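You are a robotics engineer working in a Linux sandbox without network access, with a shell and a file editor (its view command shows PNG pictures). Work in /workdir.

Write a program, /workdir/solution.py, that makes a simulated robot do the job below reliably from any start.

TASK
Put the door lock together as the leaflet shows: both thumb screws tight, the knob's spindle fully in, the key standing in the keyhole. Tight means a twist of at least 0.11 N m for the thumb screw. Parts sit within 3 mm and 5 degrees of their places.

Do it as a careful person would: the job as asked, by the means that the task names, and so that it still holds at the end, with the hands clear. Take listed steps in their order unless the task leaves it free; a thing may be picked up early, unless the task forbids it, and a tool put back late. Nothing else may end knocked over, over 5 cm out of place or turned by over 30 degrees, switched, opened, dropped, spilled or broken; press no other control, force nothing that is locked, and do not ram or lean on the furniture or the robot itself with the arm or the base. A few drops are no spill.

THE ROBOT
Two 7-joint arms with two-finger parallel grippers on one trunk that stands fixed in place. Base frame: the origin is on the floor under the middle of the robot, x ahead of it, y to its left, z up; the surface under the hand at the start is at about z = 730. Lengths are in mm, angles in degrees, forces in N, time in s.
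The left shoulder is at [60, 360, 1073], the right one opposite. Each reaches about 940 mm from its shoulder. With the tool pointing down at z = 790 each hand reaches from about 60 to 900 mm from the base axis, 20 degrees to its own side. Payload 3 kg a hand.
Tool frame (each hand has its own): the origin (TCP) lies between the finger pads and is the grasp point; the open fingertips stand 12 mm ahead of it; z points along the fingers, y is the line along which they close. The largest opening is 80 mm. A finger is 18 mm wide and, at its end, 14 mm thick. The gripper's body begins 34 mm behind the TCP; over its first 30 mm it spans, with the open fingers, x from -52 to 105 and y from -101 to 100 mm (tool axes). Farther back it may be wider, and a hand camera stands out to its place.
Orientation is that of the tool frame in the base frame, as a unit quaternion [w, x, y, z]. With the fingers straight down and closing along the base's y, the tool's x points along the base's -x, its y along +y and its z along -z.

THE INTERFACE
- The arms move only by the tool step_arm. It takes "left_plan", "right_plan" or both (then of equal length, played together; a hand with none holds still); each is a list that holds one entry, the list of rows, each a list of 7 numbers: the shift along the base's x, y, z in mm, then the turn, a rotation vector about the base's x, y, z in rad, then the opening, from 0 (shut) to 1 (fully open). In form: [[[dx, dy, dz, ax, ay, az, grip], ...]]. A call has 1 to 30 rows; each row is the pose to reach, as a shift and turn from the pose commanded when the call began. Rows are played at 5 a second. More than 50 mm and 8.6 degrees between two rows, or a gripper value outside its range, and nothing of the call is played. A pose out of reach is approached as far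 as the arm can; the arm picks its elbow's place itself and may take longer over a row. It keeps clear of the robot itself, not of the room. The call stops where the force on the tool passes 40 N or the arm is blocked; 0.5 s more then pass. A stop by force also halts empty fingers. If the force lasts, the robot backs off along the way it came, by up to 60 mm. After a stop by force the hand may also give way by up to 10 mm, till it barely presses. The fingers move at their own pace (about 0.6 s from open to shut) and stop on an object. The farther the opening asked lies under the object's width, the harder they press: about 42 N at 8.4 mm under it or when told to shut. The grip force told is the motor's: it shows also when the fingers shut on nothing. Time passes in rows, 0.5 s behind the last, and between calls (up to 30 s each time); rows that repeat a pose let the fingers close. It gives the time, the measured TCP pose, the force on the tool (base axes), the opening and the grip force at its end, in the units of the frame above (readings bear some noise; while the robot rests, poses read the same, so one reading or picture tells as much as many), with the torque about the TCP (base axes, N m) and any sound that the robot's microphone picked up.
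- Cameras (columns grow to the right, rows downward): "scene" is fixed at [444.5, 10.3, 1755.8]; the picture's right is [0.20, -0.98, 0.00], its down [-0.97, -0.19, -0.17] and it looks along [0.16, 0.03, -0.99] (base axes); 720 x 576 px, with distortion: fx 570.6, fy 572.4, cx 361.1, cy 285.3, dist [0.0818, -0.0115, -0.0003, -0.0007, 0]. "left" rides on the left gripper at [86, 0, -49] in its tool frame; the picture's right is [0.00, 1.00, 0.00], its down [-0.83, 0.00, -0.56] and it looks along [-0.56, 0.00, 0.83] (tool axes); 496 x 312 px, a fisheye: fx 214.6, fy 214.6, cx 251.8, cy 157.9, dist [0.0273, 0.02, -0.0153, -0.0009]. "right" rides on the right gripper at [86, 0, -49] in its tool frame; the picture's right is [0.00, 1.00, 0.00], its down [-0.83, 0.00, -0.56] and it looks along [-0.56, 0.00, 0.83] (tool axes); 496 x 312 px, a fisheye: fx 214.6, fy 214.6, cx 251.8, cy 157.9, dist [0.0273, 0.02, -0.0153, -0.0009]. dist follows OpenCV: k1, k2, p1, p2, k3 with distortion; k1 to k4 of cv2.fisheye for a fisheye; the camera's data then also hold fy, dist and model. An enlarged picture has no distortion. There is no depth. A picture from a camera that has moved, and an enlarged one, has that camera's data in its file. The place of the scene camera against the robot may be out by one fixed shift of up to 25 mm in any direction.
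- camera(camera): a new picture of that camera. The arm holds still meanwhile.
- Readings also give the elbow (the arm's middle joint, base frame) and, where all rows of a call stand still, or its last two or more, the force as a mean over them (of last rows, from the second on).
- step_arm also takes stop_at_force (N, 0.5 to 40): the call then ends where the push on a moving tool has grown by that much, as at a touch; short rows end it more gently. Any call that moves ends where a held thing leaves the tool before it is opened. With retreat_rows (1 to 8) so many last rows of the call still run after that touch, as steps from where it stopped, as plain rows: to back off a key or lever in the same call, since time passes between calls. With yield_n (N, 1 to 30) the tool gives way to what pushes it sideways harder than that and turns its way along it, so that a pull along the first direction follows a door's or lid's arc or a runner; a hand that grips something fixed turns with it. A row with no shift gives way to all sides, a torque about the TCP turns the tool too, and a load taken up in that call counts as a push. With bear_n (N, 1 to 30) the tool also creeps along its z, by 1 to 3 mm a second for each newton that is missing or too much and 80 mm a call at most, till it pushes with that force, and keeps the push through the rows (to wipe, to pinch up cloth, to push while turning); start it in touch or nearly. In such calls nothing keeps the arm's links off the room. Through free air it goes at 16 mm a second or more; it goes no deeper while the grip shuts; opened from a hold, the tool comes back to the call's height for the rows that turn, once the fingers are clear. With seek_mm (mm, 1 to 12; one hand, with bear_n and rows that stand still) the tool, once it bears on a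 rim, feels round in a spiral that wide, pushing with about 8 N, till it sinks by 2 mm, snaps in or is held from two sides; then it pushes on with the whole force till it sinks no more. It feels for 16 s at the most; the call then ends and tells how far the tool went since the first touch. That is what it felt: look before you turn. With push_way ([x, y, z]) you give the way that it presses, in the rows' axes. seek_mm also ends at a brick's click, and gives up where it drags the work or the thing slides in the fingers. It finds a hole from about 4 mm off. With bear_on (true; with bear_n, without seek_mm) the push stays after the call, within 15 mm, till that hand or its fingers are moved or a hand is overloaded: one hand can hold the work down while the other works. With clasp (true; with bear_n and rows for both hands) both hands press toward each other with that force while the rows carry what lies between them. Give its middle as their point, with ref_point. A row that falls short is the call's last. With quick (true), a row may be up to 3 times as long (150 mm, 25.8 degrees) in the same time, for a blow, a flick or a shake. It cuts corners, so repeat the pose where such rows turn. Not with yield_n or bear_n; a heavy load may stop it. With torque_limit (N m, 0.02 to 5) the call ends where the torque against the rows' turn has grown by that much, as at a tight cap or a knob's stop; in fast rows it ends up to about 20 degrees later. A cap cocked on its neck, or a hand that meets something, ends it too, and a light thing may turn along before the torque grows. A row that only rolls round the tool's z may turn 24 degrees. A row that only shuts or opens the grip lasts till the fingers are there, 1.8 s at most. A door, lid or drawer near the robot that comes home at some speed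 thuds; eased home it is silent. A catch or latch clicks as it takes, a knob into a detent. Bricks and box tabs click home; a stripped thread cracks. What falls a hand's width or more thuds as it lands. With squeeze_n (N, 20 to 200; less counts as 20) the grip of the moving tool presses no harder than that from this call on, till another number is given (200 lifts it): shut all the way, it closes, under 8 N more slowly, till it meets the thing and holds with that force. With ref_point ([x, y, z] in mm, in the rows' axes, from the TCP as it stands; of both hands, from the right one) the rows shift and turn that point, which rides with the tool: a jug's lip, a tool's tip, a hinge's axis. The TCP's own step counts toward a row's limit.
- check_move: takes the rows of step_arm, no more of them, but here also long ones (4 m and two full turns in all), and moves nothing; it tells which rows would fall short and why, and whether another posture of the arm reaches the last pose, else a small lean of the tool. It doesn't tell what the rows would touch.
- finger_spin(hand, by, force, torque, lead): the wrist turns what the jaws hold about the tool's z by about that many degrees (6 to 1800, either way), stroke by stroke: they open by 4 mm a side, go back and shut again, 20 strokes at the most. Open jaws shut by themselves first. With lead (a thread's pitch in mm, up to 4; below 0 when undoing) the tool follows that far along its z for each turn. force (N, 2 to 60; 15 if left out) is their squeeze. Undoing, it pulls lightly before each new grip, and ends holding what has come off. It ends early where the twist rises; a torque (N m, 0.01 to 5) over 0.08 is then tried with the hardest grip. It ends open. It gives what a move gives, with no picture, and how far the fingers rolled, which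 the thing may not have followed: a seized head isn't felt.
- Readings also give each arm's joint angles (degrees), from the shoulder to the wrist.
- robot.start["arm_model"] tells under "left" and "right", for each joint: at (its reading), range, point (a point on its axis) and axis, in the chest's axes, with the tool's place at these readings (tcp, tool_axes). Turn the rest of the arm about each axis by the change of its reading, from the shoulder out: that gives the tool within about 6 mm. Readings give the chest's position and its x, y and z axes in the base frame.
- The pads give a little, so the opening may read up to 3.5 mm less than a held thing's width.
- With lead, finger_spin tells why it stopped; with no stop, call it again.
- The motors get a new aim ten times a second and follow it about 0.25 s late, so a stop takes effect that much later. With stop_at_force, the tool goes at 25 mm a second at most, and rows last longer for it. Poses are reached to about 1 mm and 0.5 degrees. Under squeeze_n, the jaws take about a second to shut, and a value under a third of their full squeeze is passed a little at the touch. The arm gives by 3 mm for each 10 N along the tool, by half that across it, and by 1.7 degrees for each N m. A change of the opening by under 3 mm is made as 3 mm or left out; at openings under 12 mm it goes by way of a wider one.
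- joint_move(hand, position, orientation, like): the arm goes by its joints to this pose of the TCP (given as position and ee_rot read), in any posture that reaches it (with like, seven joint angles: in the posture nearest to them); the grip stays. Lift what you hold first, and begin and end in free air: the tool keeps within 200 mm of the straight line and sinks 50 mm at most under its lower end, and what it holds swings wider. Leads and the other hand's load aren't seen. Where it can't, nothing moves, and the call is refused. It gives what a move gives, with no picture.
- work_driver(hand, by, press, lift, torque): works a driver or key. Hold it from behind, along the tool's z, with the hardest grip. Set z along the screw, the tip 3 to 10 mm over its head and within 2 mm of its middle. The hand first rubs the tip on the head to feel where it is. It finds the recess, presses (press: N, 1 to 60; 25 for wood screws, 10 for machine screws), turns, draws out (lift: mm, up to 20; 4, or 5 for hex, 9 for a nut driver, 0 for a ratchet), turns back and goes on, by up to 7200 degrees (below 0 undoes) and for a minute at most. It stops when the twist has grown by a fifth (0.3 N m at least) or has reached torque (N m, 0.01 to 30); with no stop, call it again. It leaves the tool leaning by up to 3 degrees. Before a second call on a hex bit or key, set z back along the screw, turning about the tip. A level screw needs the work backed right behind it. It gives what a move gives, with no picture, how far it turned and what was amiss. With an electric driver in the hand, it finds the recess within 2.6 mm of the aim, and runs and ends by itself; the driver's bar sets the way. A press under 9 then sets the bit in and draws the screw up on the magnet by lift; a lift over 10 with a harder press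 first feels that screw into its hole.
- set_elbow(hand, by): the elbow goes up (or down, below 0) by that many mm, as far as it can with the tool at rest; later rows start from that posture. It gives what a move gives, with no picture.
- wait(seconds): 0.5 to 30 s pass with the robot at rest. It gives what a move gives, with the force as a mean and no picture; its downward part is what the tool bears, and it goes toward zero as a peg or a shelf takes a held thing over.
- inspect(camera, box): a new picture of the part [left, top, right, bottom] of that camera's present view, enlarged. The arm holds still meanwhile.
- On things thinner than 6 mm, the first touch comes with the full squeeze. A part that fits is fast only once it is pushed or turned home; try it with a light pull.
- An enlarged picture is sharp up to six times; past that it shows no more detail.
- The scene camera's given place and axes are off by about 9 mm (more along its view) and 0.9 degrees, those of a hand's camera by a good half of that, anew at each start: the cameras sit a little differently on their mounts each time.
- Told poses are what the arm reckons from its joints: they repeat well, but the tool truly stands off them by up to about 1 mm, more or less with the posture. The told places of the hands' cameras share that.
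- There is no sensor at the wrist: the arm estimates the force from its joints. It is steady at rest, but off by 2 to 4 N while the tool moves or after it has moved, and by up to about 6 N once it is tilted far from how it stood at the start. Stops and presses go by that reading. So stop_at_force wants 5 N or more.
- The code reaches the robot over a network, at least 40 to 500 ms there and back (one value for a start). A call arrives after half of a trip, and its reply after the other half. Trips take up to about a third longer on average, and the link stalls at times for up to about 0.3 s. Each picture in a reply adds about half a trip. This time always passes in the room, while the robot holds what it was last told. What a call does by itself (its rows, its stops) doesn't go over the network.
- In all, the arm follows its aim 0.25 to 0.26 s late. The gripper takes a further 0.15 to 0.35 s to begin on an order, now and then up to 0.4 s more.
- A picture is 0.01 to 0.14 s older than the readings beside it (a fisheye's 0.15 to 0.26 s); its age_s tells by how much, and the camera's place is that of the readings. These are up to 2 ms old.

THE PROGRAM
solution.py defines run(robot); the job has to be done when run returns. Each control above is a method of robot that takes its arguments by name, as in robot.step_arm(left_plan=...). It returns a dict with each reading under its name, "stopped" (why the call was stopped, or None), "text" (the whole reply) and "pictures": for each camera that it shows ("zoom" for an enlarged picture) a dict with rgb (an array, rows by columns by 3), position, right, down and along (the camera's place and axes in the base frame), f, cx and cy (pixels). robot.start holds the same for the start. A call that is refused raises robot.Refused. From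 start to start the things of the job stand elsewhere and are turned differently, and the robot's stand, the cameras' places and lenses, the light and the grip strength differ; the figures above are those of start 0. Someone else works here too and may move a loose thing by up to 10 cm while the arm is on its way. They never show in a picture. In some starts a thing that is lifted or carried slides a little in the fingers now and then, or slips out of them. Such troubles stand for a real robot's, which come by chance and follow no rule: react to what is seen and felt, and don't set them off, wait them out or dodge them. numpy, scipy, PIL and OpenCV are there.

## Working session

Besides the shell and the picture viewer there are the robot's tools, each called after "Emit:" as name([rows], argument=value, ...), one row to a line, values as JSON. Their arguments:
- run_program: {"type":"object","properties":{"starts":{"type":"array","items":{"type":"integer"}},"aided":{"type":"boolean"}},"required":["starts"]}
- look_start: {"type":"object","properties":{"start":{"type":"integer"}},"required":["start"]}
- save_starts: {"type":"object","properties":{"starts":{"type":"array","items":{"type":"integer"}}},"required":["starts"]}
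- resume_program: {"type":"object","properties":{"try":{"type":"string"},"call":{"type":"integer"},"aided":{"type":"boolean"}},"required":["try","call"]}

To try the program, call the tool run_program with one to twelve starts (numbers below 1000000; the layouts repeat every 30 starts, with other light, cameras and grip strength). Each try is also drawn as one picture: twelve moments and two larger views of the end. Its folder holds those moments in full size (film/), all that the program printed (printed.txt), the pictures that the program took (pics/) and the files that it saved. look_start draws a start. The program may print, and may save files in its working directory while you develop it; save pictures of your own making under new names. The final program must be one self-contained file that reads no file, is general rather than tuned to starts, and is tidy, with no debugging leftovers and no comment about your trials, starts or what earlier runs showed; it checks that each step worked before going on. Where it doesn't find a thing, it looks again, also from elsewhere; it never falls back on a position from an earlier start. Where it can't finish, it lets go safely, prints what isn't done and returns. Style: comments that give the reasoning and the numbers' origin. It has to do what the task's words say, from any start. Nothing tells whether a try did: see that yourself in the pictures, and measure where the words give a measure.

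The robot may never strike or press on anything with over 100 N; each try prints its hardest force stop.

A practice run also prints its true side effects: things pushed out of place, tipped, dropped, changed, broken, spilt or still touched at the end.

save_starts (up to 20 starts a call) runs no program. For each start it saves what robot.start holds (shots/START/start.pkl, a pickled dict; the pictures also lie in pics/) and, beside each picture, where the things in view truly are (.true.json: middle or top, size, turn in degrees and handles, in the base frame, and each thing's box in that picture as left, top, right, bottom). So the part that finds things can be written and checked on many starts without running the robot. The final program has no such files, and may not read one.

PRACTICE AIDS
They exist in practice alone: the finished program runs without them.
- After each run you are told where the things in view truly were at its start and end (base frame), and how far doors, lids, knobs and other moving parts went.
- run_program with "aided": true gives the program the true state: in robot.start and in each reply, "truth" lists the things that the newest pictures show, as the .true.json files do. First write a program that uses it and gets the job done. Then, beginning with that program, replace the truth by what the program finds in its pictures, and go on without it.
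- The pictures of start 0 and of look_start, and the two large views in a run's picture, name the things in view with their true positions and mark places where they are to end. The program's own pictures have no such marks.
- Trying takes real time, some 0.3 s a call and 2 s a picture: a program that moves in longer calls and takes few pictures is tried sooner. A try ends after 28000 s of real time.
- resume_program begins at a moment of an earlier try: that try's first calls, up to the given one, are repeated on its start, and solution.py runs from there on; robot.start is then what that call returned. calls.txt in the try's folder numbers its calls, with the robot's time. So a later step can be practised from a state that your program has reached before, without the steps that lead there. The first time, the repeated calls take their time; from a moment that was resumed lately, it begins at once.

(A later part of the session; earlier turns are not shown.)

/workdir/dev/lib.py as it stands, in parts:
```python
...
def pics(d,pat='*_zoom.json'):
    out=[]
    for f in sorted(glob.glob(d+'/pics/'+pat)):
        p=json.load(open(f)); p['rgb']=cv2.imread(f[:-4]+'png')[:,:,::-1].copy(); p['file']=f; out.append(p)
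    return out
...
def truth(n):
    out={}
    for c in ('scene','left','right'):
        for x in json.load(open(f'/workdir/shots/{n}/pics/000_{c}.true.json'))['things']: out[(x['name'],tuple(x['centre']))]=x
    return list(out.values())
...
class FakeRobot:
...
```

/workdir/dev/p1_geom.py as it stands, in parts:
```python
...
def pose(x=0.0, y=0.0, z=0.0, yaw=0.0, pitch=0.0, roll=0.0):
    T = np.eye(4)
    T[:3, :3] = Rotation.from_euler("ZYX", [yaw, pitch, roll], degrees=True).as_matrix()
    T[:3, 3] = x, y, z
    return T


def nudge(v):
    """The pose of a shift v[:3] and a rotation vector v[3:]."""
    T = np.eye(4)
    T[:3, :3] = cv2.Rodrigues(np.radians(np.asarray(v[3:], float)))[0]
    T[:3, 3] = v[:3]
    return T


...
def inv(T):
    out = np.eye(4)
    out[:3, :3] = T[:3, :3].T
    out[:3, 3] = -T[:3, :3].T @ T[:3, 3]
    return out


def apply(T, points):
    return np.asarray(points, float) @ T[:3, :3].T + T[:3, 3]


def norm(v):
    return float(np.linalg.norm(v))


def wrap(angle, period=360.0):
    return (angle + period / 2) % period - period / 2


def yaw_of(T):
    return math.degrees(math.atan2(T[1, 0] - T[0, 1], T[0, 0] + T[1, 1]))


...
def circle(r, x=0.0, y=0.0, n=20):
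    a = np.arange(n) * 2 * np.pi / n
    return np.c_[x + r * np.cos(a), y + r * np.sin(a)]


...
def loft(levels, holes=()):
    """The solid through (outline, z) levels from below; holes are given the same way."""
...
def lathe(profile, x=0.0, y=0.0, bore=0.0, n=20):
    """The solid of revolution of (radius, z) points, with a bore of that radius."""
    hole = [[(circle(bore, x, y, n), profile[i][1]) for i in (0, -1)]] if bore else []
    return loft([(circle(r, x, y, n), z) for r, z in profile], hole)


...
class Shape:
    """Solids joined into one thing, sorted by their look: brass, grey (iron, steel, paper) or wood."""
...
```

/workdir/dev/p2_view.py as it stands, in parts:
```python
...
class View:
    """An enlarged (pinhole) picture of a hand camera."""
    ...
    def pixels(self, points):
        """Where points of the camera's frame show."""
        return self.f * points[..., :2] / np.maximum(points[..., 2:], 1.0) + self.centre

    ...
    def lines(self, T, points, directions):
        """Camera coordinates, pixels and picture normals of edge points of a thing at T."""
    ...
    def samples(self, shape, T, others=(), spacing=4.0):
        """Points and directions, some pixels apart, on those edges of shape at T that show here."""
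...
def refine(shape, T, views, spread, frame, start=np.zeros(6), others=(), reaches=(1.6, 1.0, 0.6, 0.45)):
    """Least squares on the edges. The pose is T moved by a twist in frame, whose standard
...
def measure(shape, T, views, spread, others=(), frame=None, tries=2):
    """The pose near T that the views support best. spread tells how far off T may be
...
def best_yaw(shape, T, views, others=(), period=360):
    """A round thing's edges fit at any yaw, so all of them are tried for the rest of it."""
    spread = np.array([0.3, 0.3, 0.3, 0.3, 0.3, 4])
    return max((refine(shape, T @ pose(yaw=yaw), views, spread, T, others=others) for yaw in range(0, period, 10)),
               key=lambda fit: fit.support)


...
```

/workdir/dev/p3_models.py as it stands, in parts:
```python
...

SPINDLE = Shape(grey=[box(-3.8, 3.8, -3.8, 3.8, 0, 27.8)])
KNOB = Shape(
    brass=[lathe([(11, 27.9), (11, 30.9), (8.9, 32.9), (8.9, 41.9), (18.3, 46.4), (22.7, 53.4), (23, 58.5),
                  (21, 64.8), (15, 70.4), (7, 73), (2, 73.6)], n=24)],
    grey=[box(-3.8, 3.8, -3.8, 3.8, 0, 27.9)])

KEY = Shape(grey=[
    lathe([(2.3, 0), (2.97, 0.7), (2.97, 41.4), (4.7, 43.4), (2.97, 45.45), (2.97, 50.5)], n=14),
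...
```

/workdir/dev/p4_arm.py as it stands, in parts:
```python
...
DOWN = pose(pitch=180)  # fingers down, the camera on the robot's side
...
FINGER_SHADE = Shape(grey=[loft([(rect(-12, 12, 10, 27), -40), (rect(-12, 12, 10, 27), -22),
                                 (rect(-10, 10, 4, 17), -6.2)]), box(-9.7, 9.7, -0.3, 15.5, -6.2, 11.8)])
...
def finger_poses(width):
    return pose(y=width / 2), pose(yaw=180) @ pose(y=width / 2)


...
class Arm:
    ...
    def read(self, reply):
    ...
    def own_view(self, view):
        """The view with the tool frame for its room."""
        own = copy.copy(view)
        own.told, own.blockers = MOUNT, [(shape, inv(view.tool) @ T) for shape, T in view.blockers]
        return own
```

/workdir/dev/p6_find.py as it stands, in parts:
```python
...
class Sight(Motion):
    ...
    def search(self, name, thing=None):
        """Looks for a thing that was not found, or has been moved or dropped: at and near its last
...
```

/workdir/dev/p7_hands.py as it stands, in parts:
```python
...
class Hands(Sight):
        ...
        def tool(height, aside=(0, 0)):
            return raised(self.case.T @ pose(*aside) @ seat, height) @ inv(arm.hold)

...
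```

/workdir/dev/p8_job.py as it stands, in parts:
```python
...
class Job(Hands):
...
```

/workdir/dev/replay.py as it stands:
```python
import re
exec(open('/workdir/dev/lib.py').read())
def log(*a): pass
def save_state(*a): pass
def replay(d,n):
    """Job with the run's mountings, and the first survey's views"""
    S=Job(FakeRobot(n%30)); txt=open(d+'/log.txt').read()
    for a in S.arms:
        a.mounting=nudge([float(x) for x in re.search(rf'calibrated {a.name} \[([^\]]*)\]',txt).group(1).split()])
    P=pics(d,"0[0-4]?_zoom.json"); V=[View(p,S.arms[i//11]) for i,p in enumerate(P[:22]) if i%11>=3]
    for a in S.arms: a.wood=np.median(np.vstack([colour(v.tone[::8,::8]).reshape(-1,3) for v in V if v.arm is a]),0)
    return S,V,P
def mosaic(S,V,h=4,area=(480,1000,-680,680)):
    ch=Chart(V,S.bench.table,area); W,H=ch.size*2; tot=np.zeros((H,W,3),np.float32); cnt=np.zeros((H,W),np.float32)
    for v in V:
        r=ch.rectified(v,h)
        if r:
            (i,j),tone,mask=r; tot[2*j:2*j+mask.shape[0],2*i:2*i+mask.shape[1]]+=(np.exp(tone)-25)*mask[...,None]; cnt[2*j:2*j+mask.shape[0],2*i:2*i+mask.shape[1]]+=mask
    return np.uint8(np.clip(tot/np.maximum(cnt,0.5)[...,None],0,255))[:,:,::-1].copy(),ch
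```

View /workdir/out/kn.png

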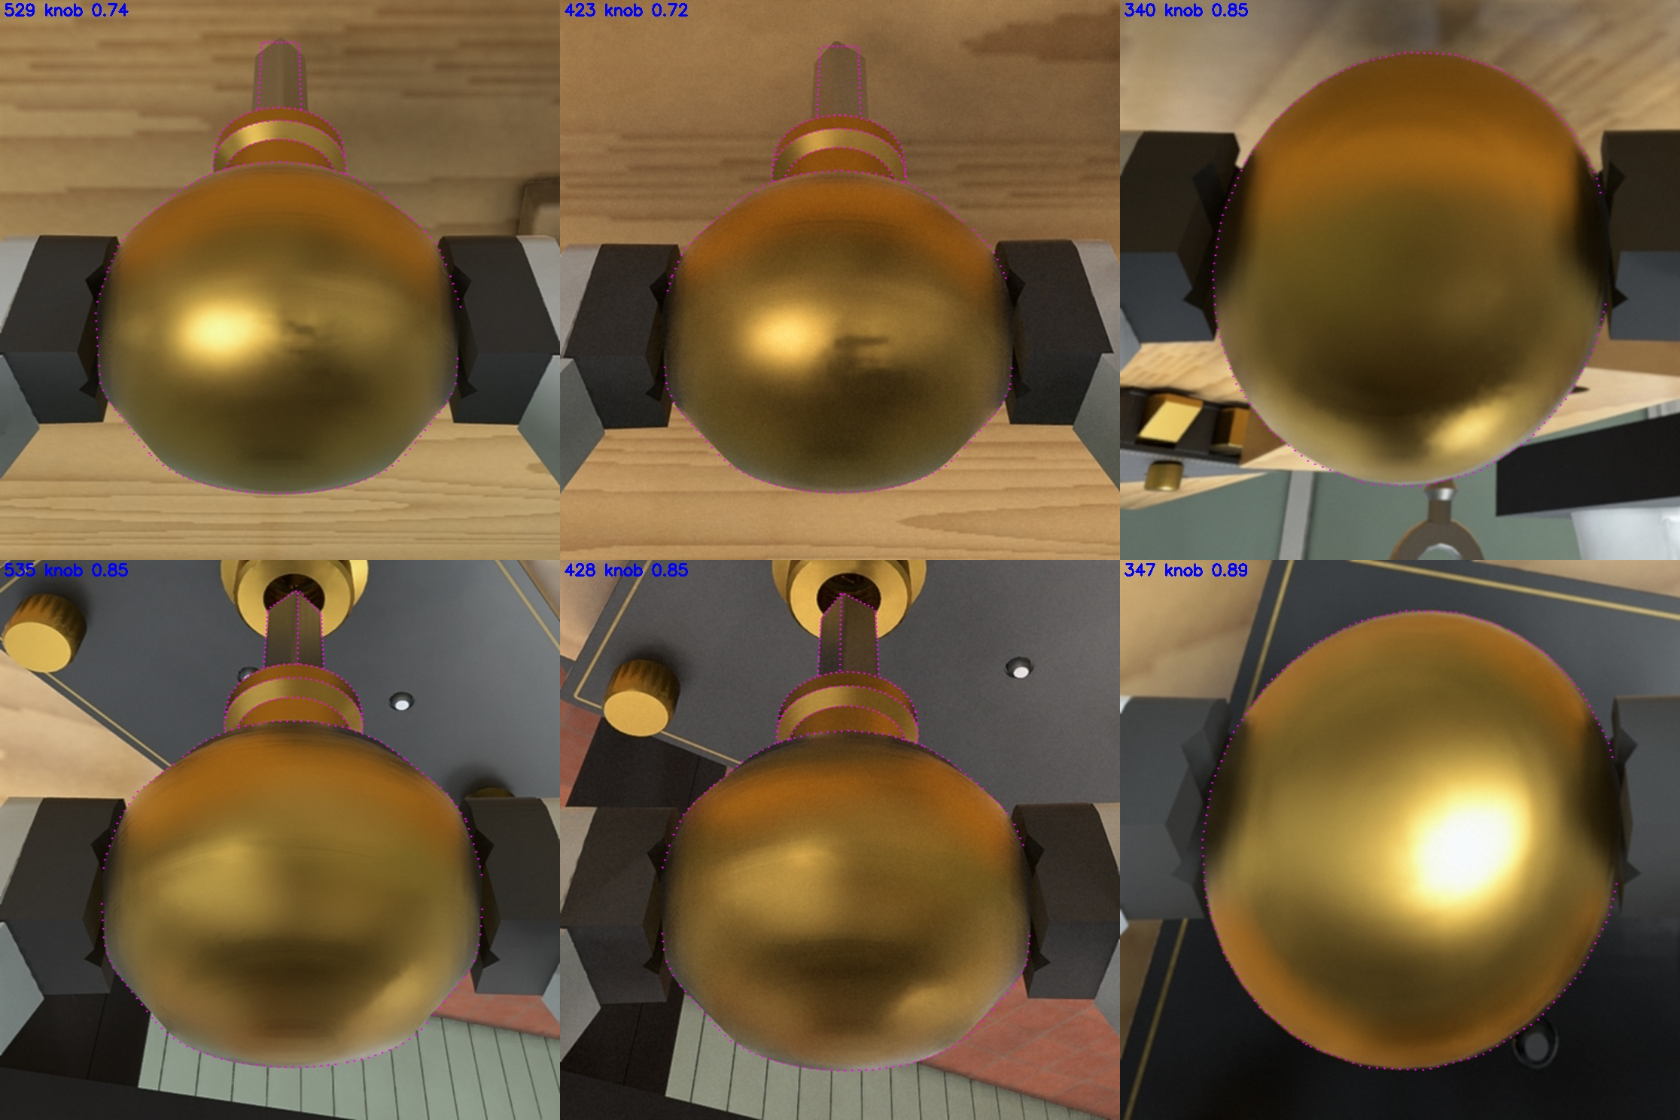

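```bash
cd /workdir && cat > dev/t17.py <<'E'
exec(open('/workdir/dev/replay.py').read())
for d in sorted(glob.glob('runs/02[3-9]_*')):
    if not os.path.exists(d+'/log.txt'): continue
    L=[l for l in open(d+'/log.txt') if 'knob hand' in l]
    if not L or 'calibrated left' not in open(d+'/log.txt').read(): continue
    n=int(d.split('start')[1]); kt=[t for t in truth(n%30) if t['name']=='door knob'][0]
    if kt['tilt']>5: continue
    S=Job(FakeRobot(n%30)); txt=open(d+'/log.txt').read()
    for a in S.arms: a.mounting=nudge([float(x) for x in re.search(rf'calibrated {a.name} \[([^\]]*)\]',txt).group(1).split()])
    arm=S.arms['== knob right' in txt]; out=[]; hold=None
    for c in sorted({int(re.search(r' c(\d+)\]',l).group(1)) for l in L})[:3]:
        P=pics(d,f'{c:03d}_zoom.json')
        if not P: continue
        v=View(P[0],arm); v.blockers=[(FINGER_SHADE,v.tool@T) for T in finger_poses(45)]; own=arm.own_view(v)
        if hold is None:
            true=pose(0,0,60.3,0,180)@pose(yaw=kt['yaw']-yaw_of(v.tool@DOWN)); hold=pose(0,0,60.3,0,180); th=wrap(kt['yaw']-yaw_of(v.tool@DOWN),90)
        f=measure(KNOB,hold,[own],(2,.7,2,1.5,4,4),(),pose(z=6),2); f=measure(KNOB,f.T,[own],(.5,.4,.5,.6,1.2,1.2),(),pose(z=6),1)
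        err=lambda T:round(wrap(yaw_of(inv(true)@T),90),1)
        a=best_yaw(SPINDLE,f.T,[own],[(KNOB,f.T)],90); hold=a.T
        b=a
        for k in range(3): b=refine(SPINDLE,b.T,[own],np.array([.3,.3,.3,.1,.1,15]),b.T,others=[(KNOB,f.T)],reaches=(0.8,0.5,0.5))
        out.append((err(a.T),err(b.T),round(b.support,2),round(b.information[5,5]**-.5,1)))
    print(n,'view',round(th),'f',round(v.f),out)
E
OMP_NUM_THREADS=1 python3 dev/t17.py | sed 's/np.float64//g'
```

```text
38 view 4 f 1295 [(-4.1, -4.1, 0.0, (inf)), (-5.0, -5.3, 0.36, (2.1))]
32 view 4 f 1295 []
34 view -3 f 1289 [(2.6, 2.6, 0.0, (inf)), (33.0, 32.9, 0.24, (2.7))]
35 view -10 f 528 [(7.9, 6.1, 0.2, (3.9))]
36 view 28 f 1295 [(-26.1, -26.1, 0.0, (inf))]
61 view 42 f 731 [(-42.5, -43.1, 0.25, (4.3))]
63 view 42 f 731 []
67 view 42 f 731 []
69 view 42 f 731 []
70 view 42 f 731 []
72 view 42 f 731 []
74 view 42 f 731 []
77 view 42 f 731 []
100 view 21 f 1287 [(-20.7, -20.7, 0.0, (inf))]
101 view -4 f 1289 [(24.2, 23.7, 0.34, (2.8))]
106 view 17 f 1291 [(-17.3, -17.3, 0.0, (inf)), (-16.5, -16.2, 0.75, (2.5))]
109 view -36 f 451 [(35.7, 35.7, 0.0, (inf)), (16.9, 14.9, 0.38, (3.1))]/workdir/dev/t17.py:22: RuntimeWarning: divide by zero encountered in scalar power
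  out.append((err(a.T),err(b.T),round(b.support,2),round(b.information[5,5]**-.5,1)))
```

```bash
cd /workdir && ls runs/027_start100/pics | grep json | tail -32 | tr '\n' ' '; ls runs/027_start100/pics | wc -l; sed -n 783,815p runs/027_start100/calls.txt | tr '\n' ';'; du -sh runs; df -h . | tail -1
```

```text
841_zoom.json 847_zoom.json 850_zoom.json 851_zoom.json 852_zoom.json 854_zoom.json 855_zoom.json 856_zoom.json 858_zoom.json 859_zoom.json 860_zoom.json 861_zoom.json 862_zoom.json 865_zoom.json 866_zoom.json 867_zoom.json 870_zoom.json 872_zoom.json 878_zoom.json 879_zoom.json 881_zoom.json 882_zoom.json 883_zoom.json 885_zoom.json 886_zoom.json 887_zoom.json 890_zoom.json 891_zoom.json 892_zoom.json 896_zoom.json 897_zoom.json 898_zoom.json 1084
783 1156.9 s inspect;784 1162.1 s step_arm;785 1162.2 s inspect;786 1164.2 s step_arm;787 1164.4 s inspect;788 1165.9 s step_arm;789 1168.4 s step_arm;790 1170.3 s step_arm;791 1172.2 s step_arm;792 1172.3 s inspect;793 1179.2 s step_arm;794 1182.5 s step_arm;795 1182.6 s inspect;796 1182.9 s inspect;797 1183.1 s inspect;798 1184.8 s step_arm;799 1185.0 s inspect;800 1185.3 s inspect;801 1185.5 s inspect;802 1190.0 s step_arm;803 1190.2 s inspect;804 1190.5 s inspect;805 1190.7 s inspect;806 1190.9 s inspect;807 1191.1 s inspect;808 1192.9 s step_arm;809 1195.0 s step_arm;810 1195.1 s inspect;811 1195.3 s inspect;812 1195.7 s inspect;813 1201.9 s step_arm;814 1203.2 s step_arm;815 1203.3 s inspect;5.0G	runs
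/dev/vda        252G  7.0G   75G   9% /
```

```bash
cd /workdir && cat >> dev/replay.py <<'E'
def pic_of(d,c):
    ins=[int(l.split()[0]) for l in open(d+'/calls.txt') if l.rstrip().endswith('inspect')]
    F=sorted(glob.glob(d+'/pics/*_zoom.json'),key=lambda f:int(os.path.basename(f).split('_')[0]))
    return pics(d,os.path.basename(F[ins.index(c)])) if c in ins and len(F)==len(ins) else []
E
sed -i "s/P=pics(d,f'{c:03d}_zoom.json')/P=pic_of(d,c)/; s/'runs\/02\[3-9\]_\*'/'runs\/02[347]_*'/" dev/t17.py; OMP_NUM_THREADS=1 python3 dev/t17.py 2>&1| sed 's/np.float64//g'
```

```text
38 view 4 f 684 [(-2.9, -1.9, 0.7, (2.8)), (4.7, 3.6, 0.74, (1.7)), (1.5, 0.3, 0.82, (1.9))]
32 view 10 f 671 [(0.3, -0.4, 0.49, (2.6)), (0.3, 0.3, 0.73, (1.7)), (0.4, 0.4, 0.83, (1.6))]
34 view -33 f 619 [(3.5, 2.7, 0.51, (1.9)), (-6.0, -5.1, 0.81, (1.5)), (4.8, 4.6, 0.74, (2.0))]
35 view 5 f 671 [(-6.3, -5.9, 0.49, (2.5)), (-5.3, -4.9, 0.77, (1.5)), (-3.1, -1.4, 0.85, (2.0))]
36 view 28 f 555 [(1.8, 1.1, 0.54, (2.6)), (-2.2, -2.7, 0.86, (1.5)), (-2.2, -2.3, 0.84, (1.7))]
100 view 44 f 552 [(-4.8, -4.9, 0.61, (2.5)), (-5.8, -6.2, 0.82, (1.6)), (-6.6, -7.0, 0.77, (1.8))]
101 view -1 f 618 [(0.8, 0.2, 0.56, (2.5)), (0.2, 0.7, 0.8, (1.6)), (-0.1, 0.2, 0.83, (1.6))]
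106 view 25 f 607 [(2.5, 0.8, 0.62, (2.6)), (-1.8, -2.4, 0.9, (1.6)), (-2.4, -3.4, 0.71, (2.2))]
109 view -37 f 628 [(6.5, 6.3, 0.56, (3.5)), (5.2, 5.0, 0.85, (1.6)), (5.2, 5.2, 0.8, (2.0))]
```

```bash
cd /workdir && python3 - <<'E'
s=open('dev/t17.py').read()
s=s.replace("for d in sorted","IM=[]\nfor d in sorted",1)
s=s.replace("    print(n,'view'","""        if len(out)<3:
            Tt=f.T@pose(yaw=-err(f.T)); uv=own.pixels(apply(inv(own.camera)@Tt,[(0,0,10)]))[0]; k=700/own.f*4
            M=np.array([[k,0,140-k*uv[0]],[0,k,170-k*uv[1]]]); im=cv2.warpAffine(own.rgb[:,:,::-1],M,(280,340),flags=cv2.INTER_CUBIC)
            im=np.uint8(255*(im/255.)**0.7)
            for q in own.pixels(apply(inv(own.camera)@Tt,own.samples(SPINDLE,Tt,[(KNOB,Tt)],6)[0])): cv2.circle(im,tuple(np.int32(M@[*q,1])),1,(255,0,255),-1)
            cv2.putText(im,f'{n} {th:.0f}',(3,18),0,.6,(255,0,0),2); IM.append(im)
    print(n,'view'""")
s+="cv2.imwrite('out/sp.png',np.vstack([np.hstack(IM[i:i+6]) for i in range(0,18,6)]))\n"
open('dev/t18.py','w').write(s)
E
OMP_NUM_THREADS=1 python3 dev/t18.py >/dev/null
```

```text
(no output)
```

View /workdir/out/sp.png

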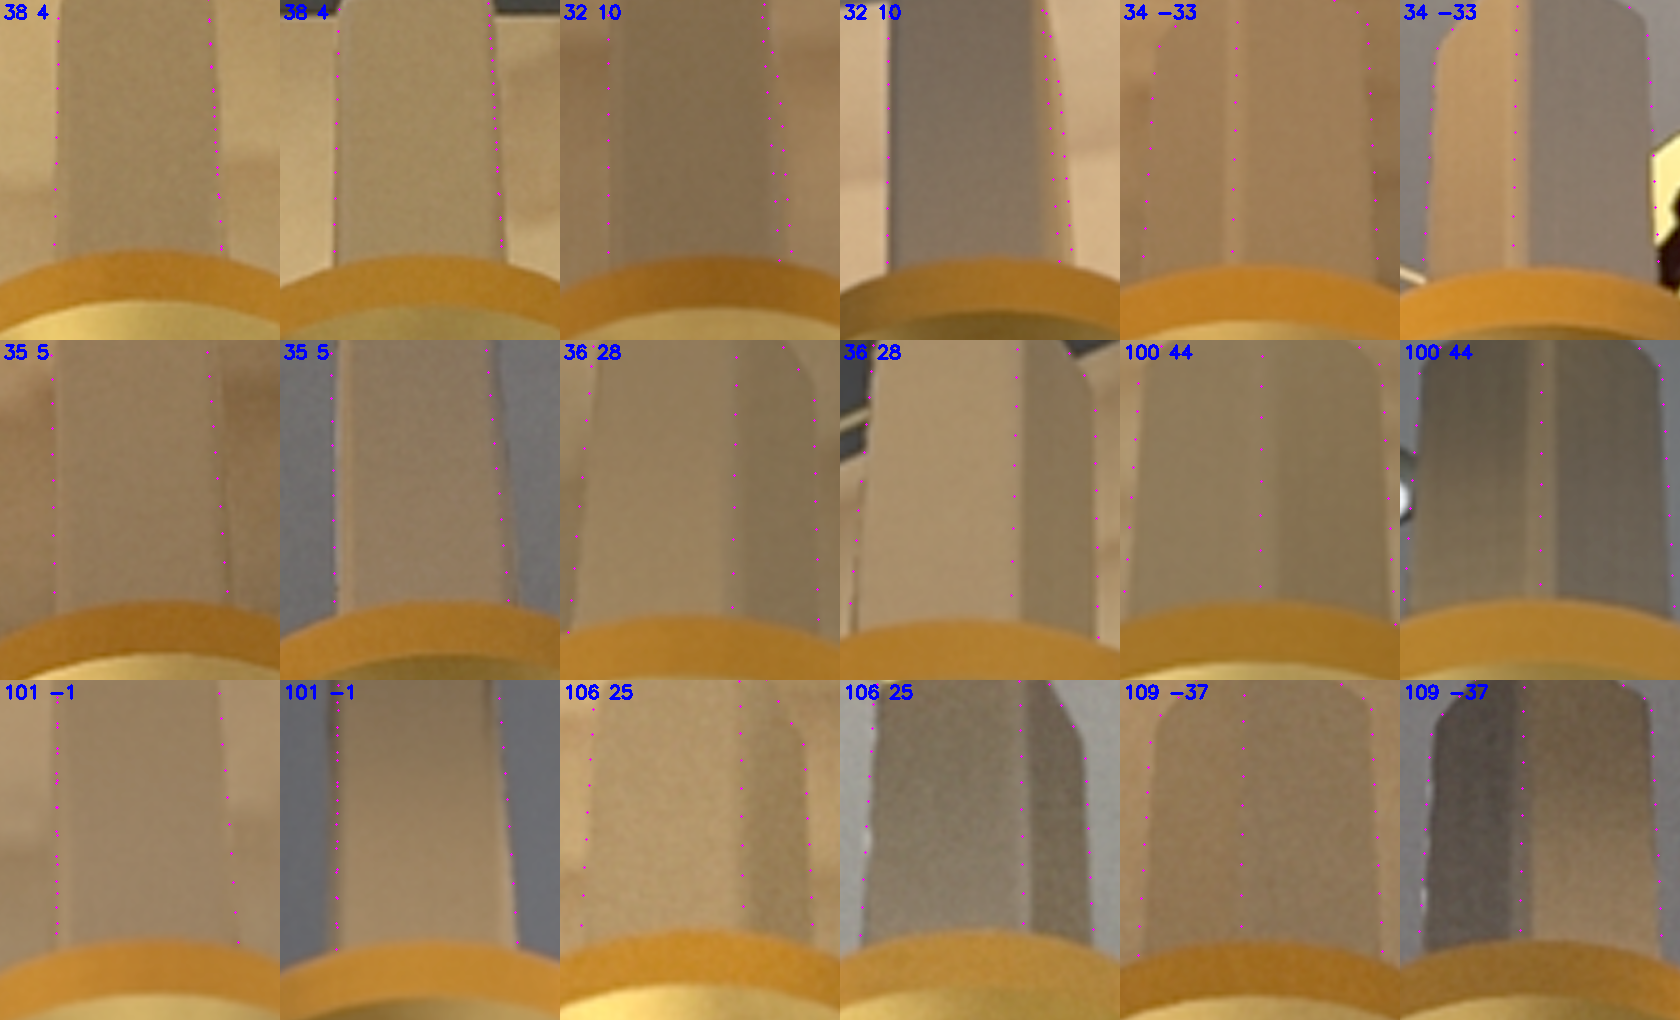

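```bash
cd /workdir && python3 - <<'E'
p='dev/p3_models.py'; s=open(p).read()
a=s.index("SPINDLE = Shape("); b=s.index("KEY = Shape(")
s=s[:a]+'''SQUARE = np.array([(4, -3.2), (4, 3.2), (3.2, 4), (-3.2, 4), (-4, 3.2), (-4, -3.2), (-3.2, -4), (3.2, -4)])
SPINDLE = Shape(grey=[loft([(0.8 * SQUARE, 0), (SQUARE, 0.8), (SQUARE, 27.8)])])
KNOB = Shape(
    brass=[lathe([(11, 27.9), (11, 30.9), (8.9, 32.9), (8.9, 41.9), (18.3, 46.4), (22.7, 53.4), (23, 58.5),
                  (21, 64.8), (15, 70.4), (7, 73), (2, 73.6)], n=24)],
    grey=[loft([(0.8 * SQUARE, 0), (SQUARE, 0.8), (SQUARE, 27.9)])])

'''+s[b:]
open(p,'w').write(s)
E
OMP_NUM_THREADS=1 python3 dev/t17.py 2>&1| sed 's/np.float64//g'; sed -i 's/k=700\/own.f\*4/k=700\/own.f*3/; s/\[(0,0,10)\]/[(0,0,6)]/' dev/t18.py; OMP_NUM_THREADS=1 python3 dev/t18.py >/dev/null
```

```text
38 view 4 f 684 [(-2.8, -0.6, 0.52, (2.0)), (-2.7, -3.2, 0.64, (1.7)), (-1.9, -0.9, 0.69, (1.8))]
32 view 10 f 671 [(-7.9, -5.4, 0.41, (2.4)), (-6.3, -4.2, 0.67, (1.7)), (-5.7, -4.2, 0.63, (2.1))]
34 view -33 f 619 [(4.3, 4.3, 0.4, (2.1)), (1.4, 0.5, 0.72, (1.4)), (0.8, 0.5, 0.75, (1.7))]
35 view 5 f 671 [(-4.1, -4.5, 0.43, (2.2)), (-3.0, -1.7, 0.64, (1.6)), (-2.1, -0.5, 0.72, (1.7))]
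36 view 28 f 555 [(3.6, 6.1, 0.47, (2.4)), (1.9, 1.7, 0.67, (1.6)), (1.4, 1.2, 0.81, (1.7))]
100 view 44 f 552 [(-2.5, 0.6, 0.53, (2.3)), (-0.2, 0.2, 0.82, (1.3)), (-0.6, -0.7, 0.71, (1.7))]
101 view -1 f 618 [(0.7, -0.1, 0.41, (2.3)), (1.3, 3.0, 0.65, (1.9)), (1.0, 0.6, 0.79, (1.6))]
106 view 25 f 607 [(5.7, 6.5, 0.47, (2.6)), (1.3, 0.6, 0.75, (1.6)), (9.3, 7.6, 0.64, (2.3))]
109 view -37 f 628 [(-11.8, -7.9, 0.41, (5.1)), (0.2, 0.8, 0.76, (1.7)), (0.4, 0.4, 0.76, (1.8))]
```

View /workdir/out/sp.png

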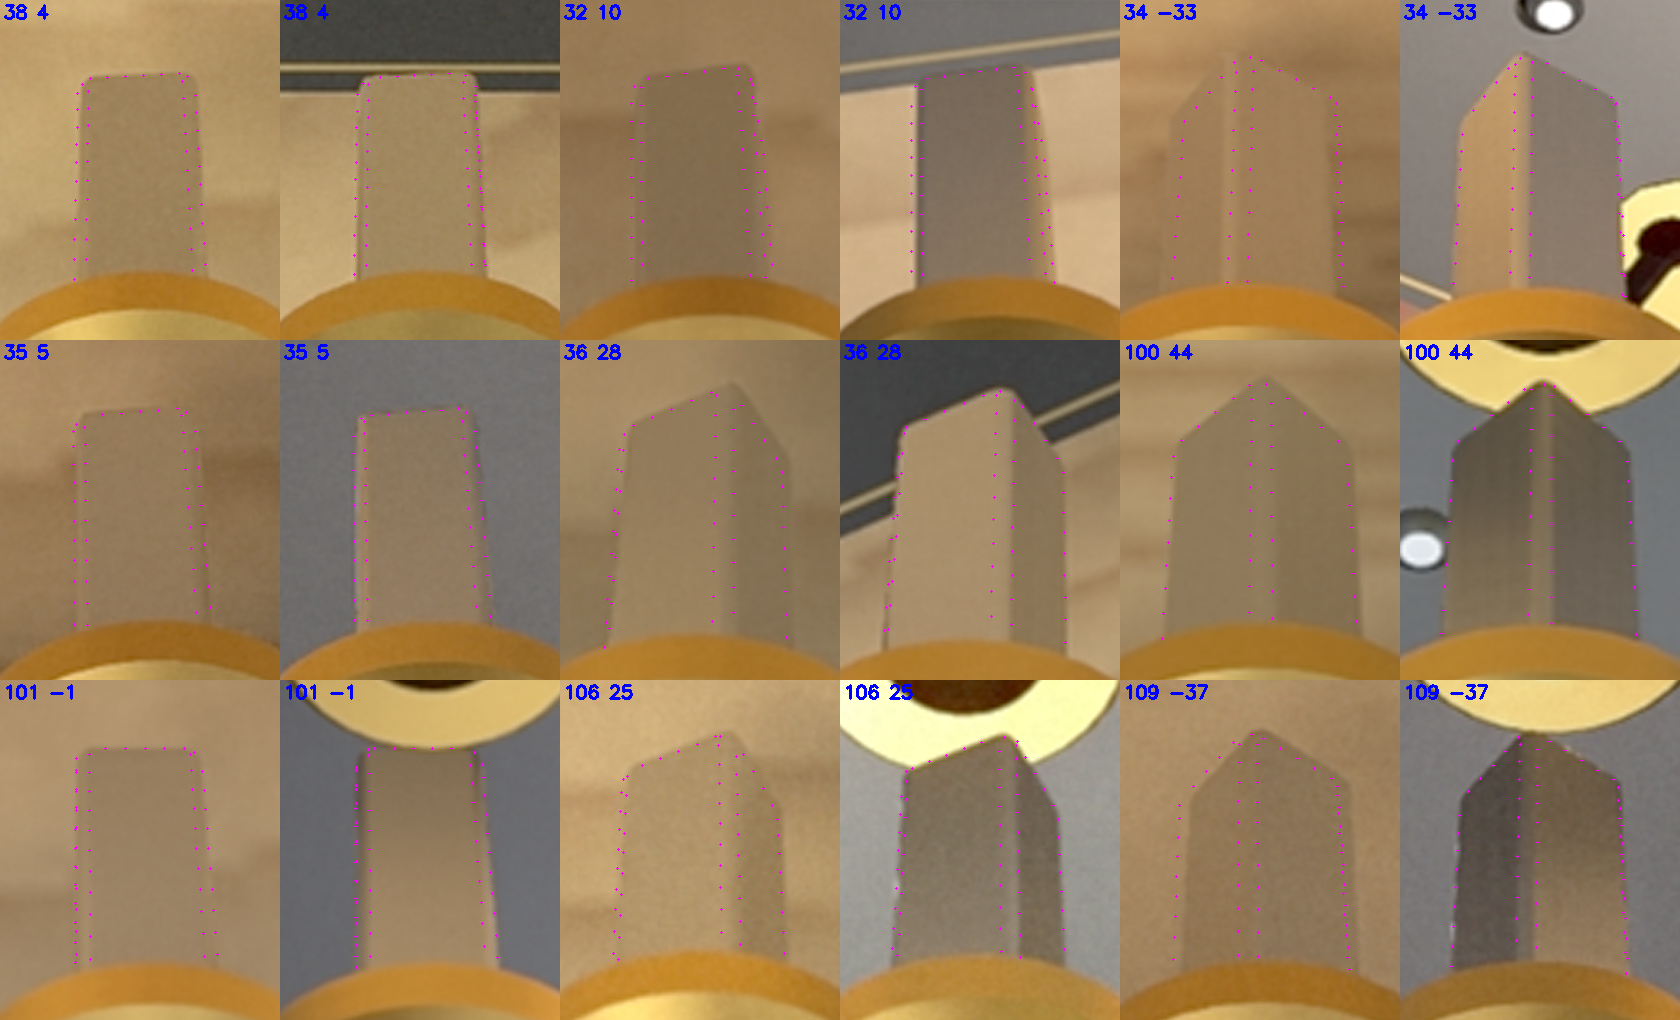

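```bash
cd /workdir && python3 - <<'E'
s=open('dev/t17.py').read()
s=s.replace("for d in sorted",'''def exact_yaw(shape,T,view,others,period,power=0.5,slack=0.5):
    gx,gy=(cv2.Sobel(view.tone,cv2.CV_32F,*order,scale=1/8) for order in ((1,0),(0,1)))
    scores=[]
    for yaw in range(period):
        turned=T@pose(yaw=yaw)
        seen,uv,normal=view.lines(turned,*view.samples(shape,turned,others,2.0))
        shifts=np.mgrid[-4:5,-4:5].reshape(2,-1).T*slack/4*view.f/seen[:,2].mean()
        grid=np.float32(uv+shifts[:,None])
        across=sum(cv2.remap(g,grid,None,cv2.INTER_LINEAR)*n[:,None] for g,n in zip((gx,gy),normal.T))
        scores.append((np.linalg.norm(across,axis=2)**power-0.015**power).sum(1).max())
    return T@pose(yaw=int(np.argmax(scores))),max(scores)
for d in sorted''',1)
a=s.index("        b=a\n"); b=s.index("    print(n,'view'")
s=s[:a]+"        out.append([err(exact_yaw(SPINDLE,f.T,own,[(KNOB,f.T)],90,p,sl)[0]) for p,sl in ((0.3,0.6),(0.5,0.6),(1,0.6),(0.5,1))])\n"+s[b:]
open('dev/t19.py','w').write(s)
E
OMP_NUM_THREADS=1 python3 dev/t19.py | sed 's/np.float64//g'
```

```text
38 view 4 f 684 [[-7.3, -7.3, -7.3, -7.3], [-7.8, -7.8, -7.8, -7.8], [2.7, 2.7, -3.3, -1.3]]
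32 view 10 f 671 [[-9.9, -9.9, -3.9, -9.9], [-0.8, -0.8, 1.2, 0.2], [-1.3, -1.3, -1.3, -1.3]]
34 view -33 f 619 [[1.5, 0.5, 0.5, -0.5], [0.7, 0.7, -0.3, 0.7], [0.1, 0.1, 0.1, 0.1]]
35 view 5 f 671 [[-6.2, -6.2, -6.2, -6.2], [-7.4, -7.4, -7.4, -7.4], [0.6, 0.6, 0.6, -1.4]]
36 view 28 f 555 [[0.2, 2.2, 5.2, 0.2], [1.5, 1.5, 1.5, 1.5], [1.5, 2.5, 2.5, 1.5]]
100 view 44 f 552 [[5.2, 5.2, 5.2, 5.2], [-0.0, -0.0, -0.0, -0.0], [0.5, 0.5, 0.5, 0.5]]
101 view -1 f 618 [[-1.1, -1.1, -1.1, -1.1], [-1.3, -1.3, -1.3, -0.3], [-0.9, -0.9, -0.9, -0.9]]
106 view 25 f 607 [[-3.1, -3.1, 3.9, -3.1], [1.6, 1.6, 1.6, 1.6], [-1.5, -1.5, -0.5, -0.5]]
109 view -37 f 628 [[-3.2, -3.2, -1.2, -3.2], [-0.5, -0.5, -13.5, -0.5], [0.2, 0.2, -0.8, 0.2]]
```

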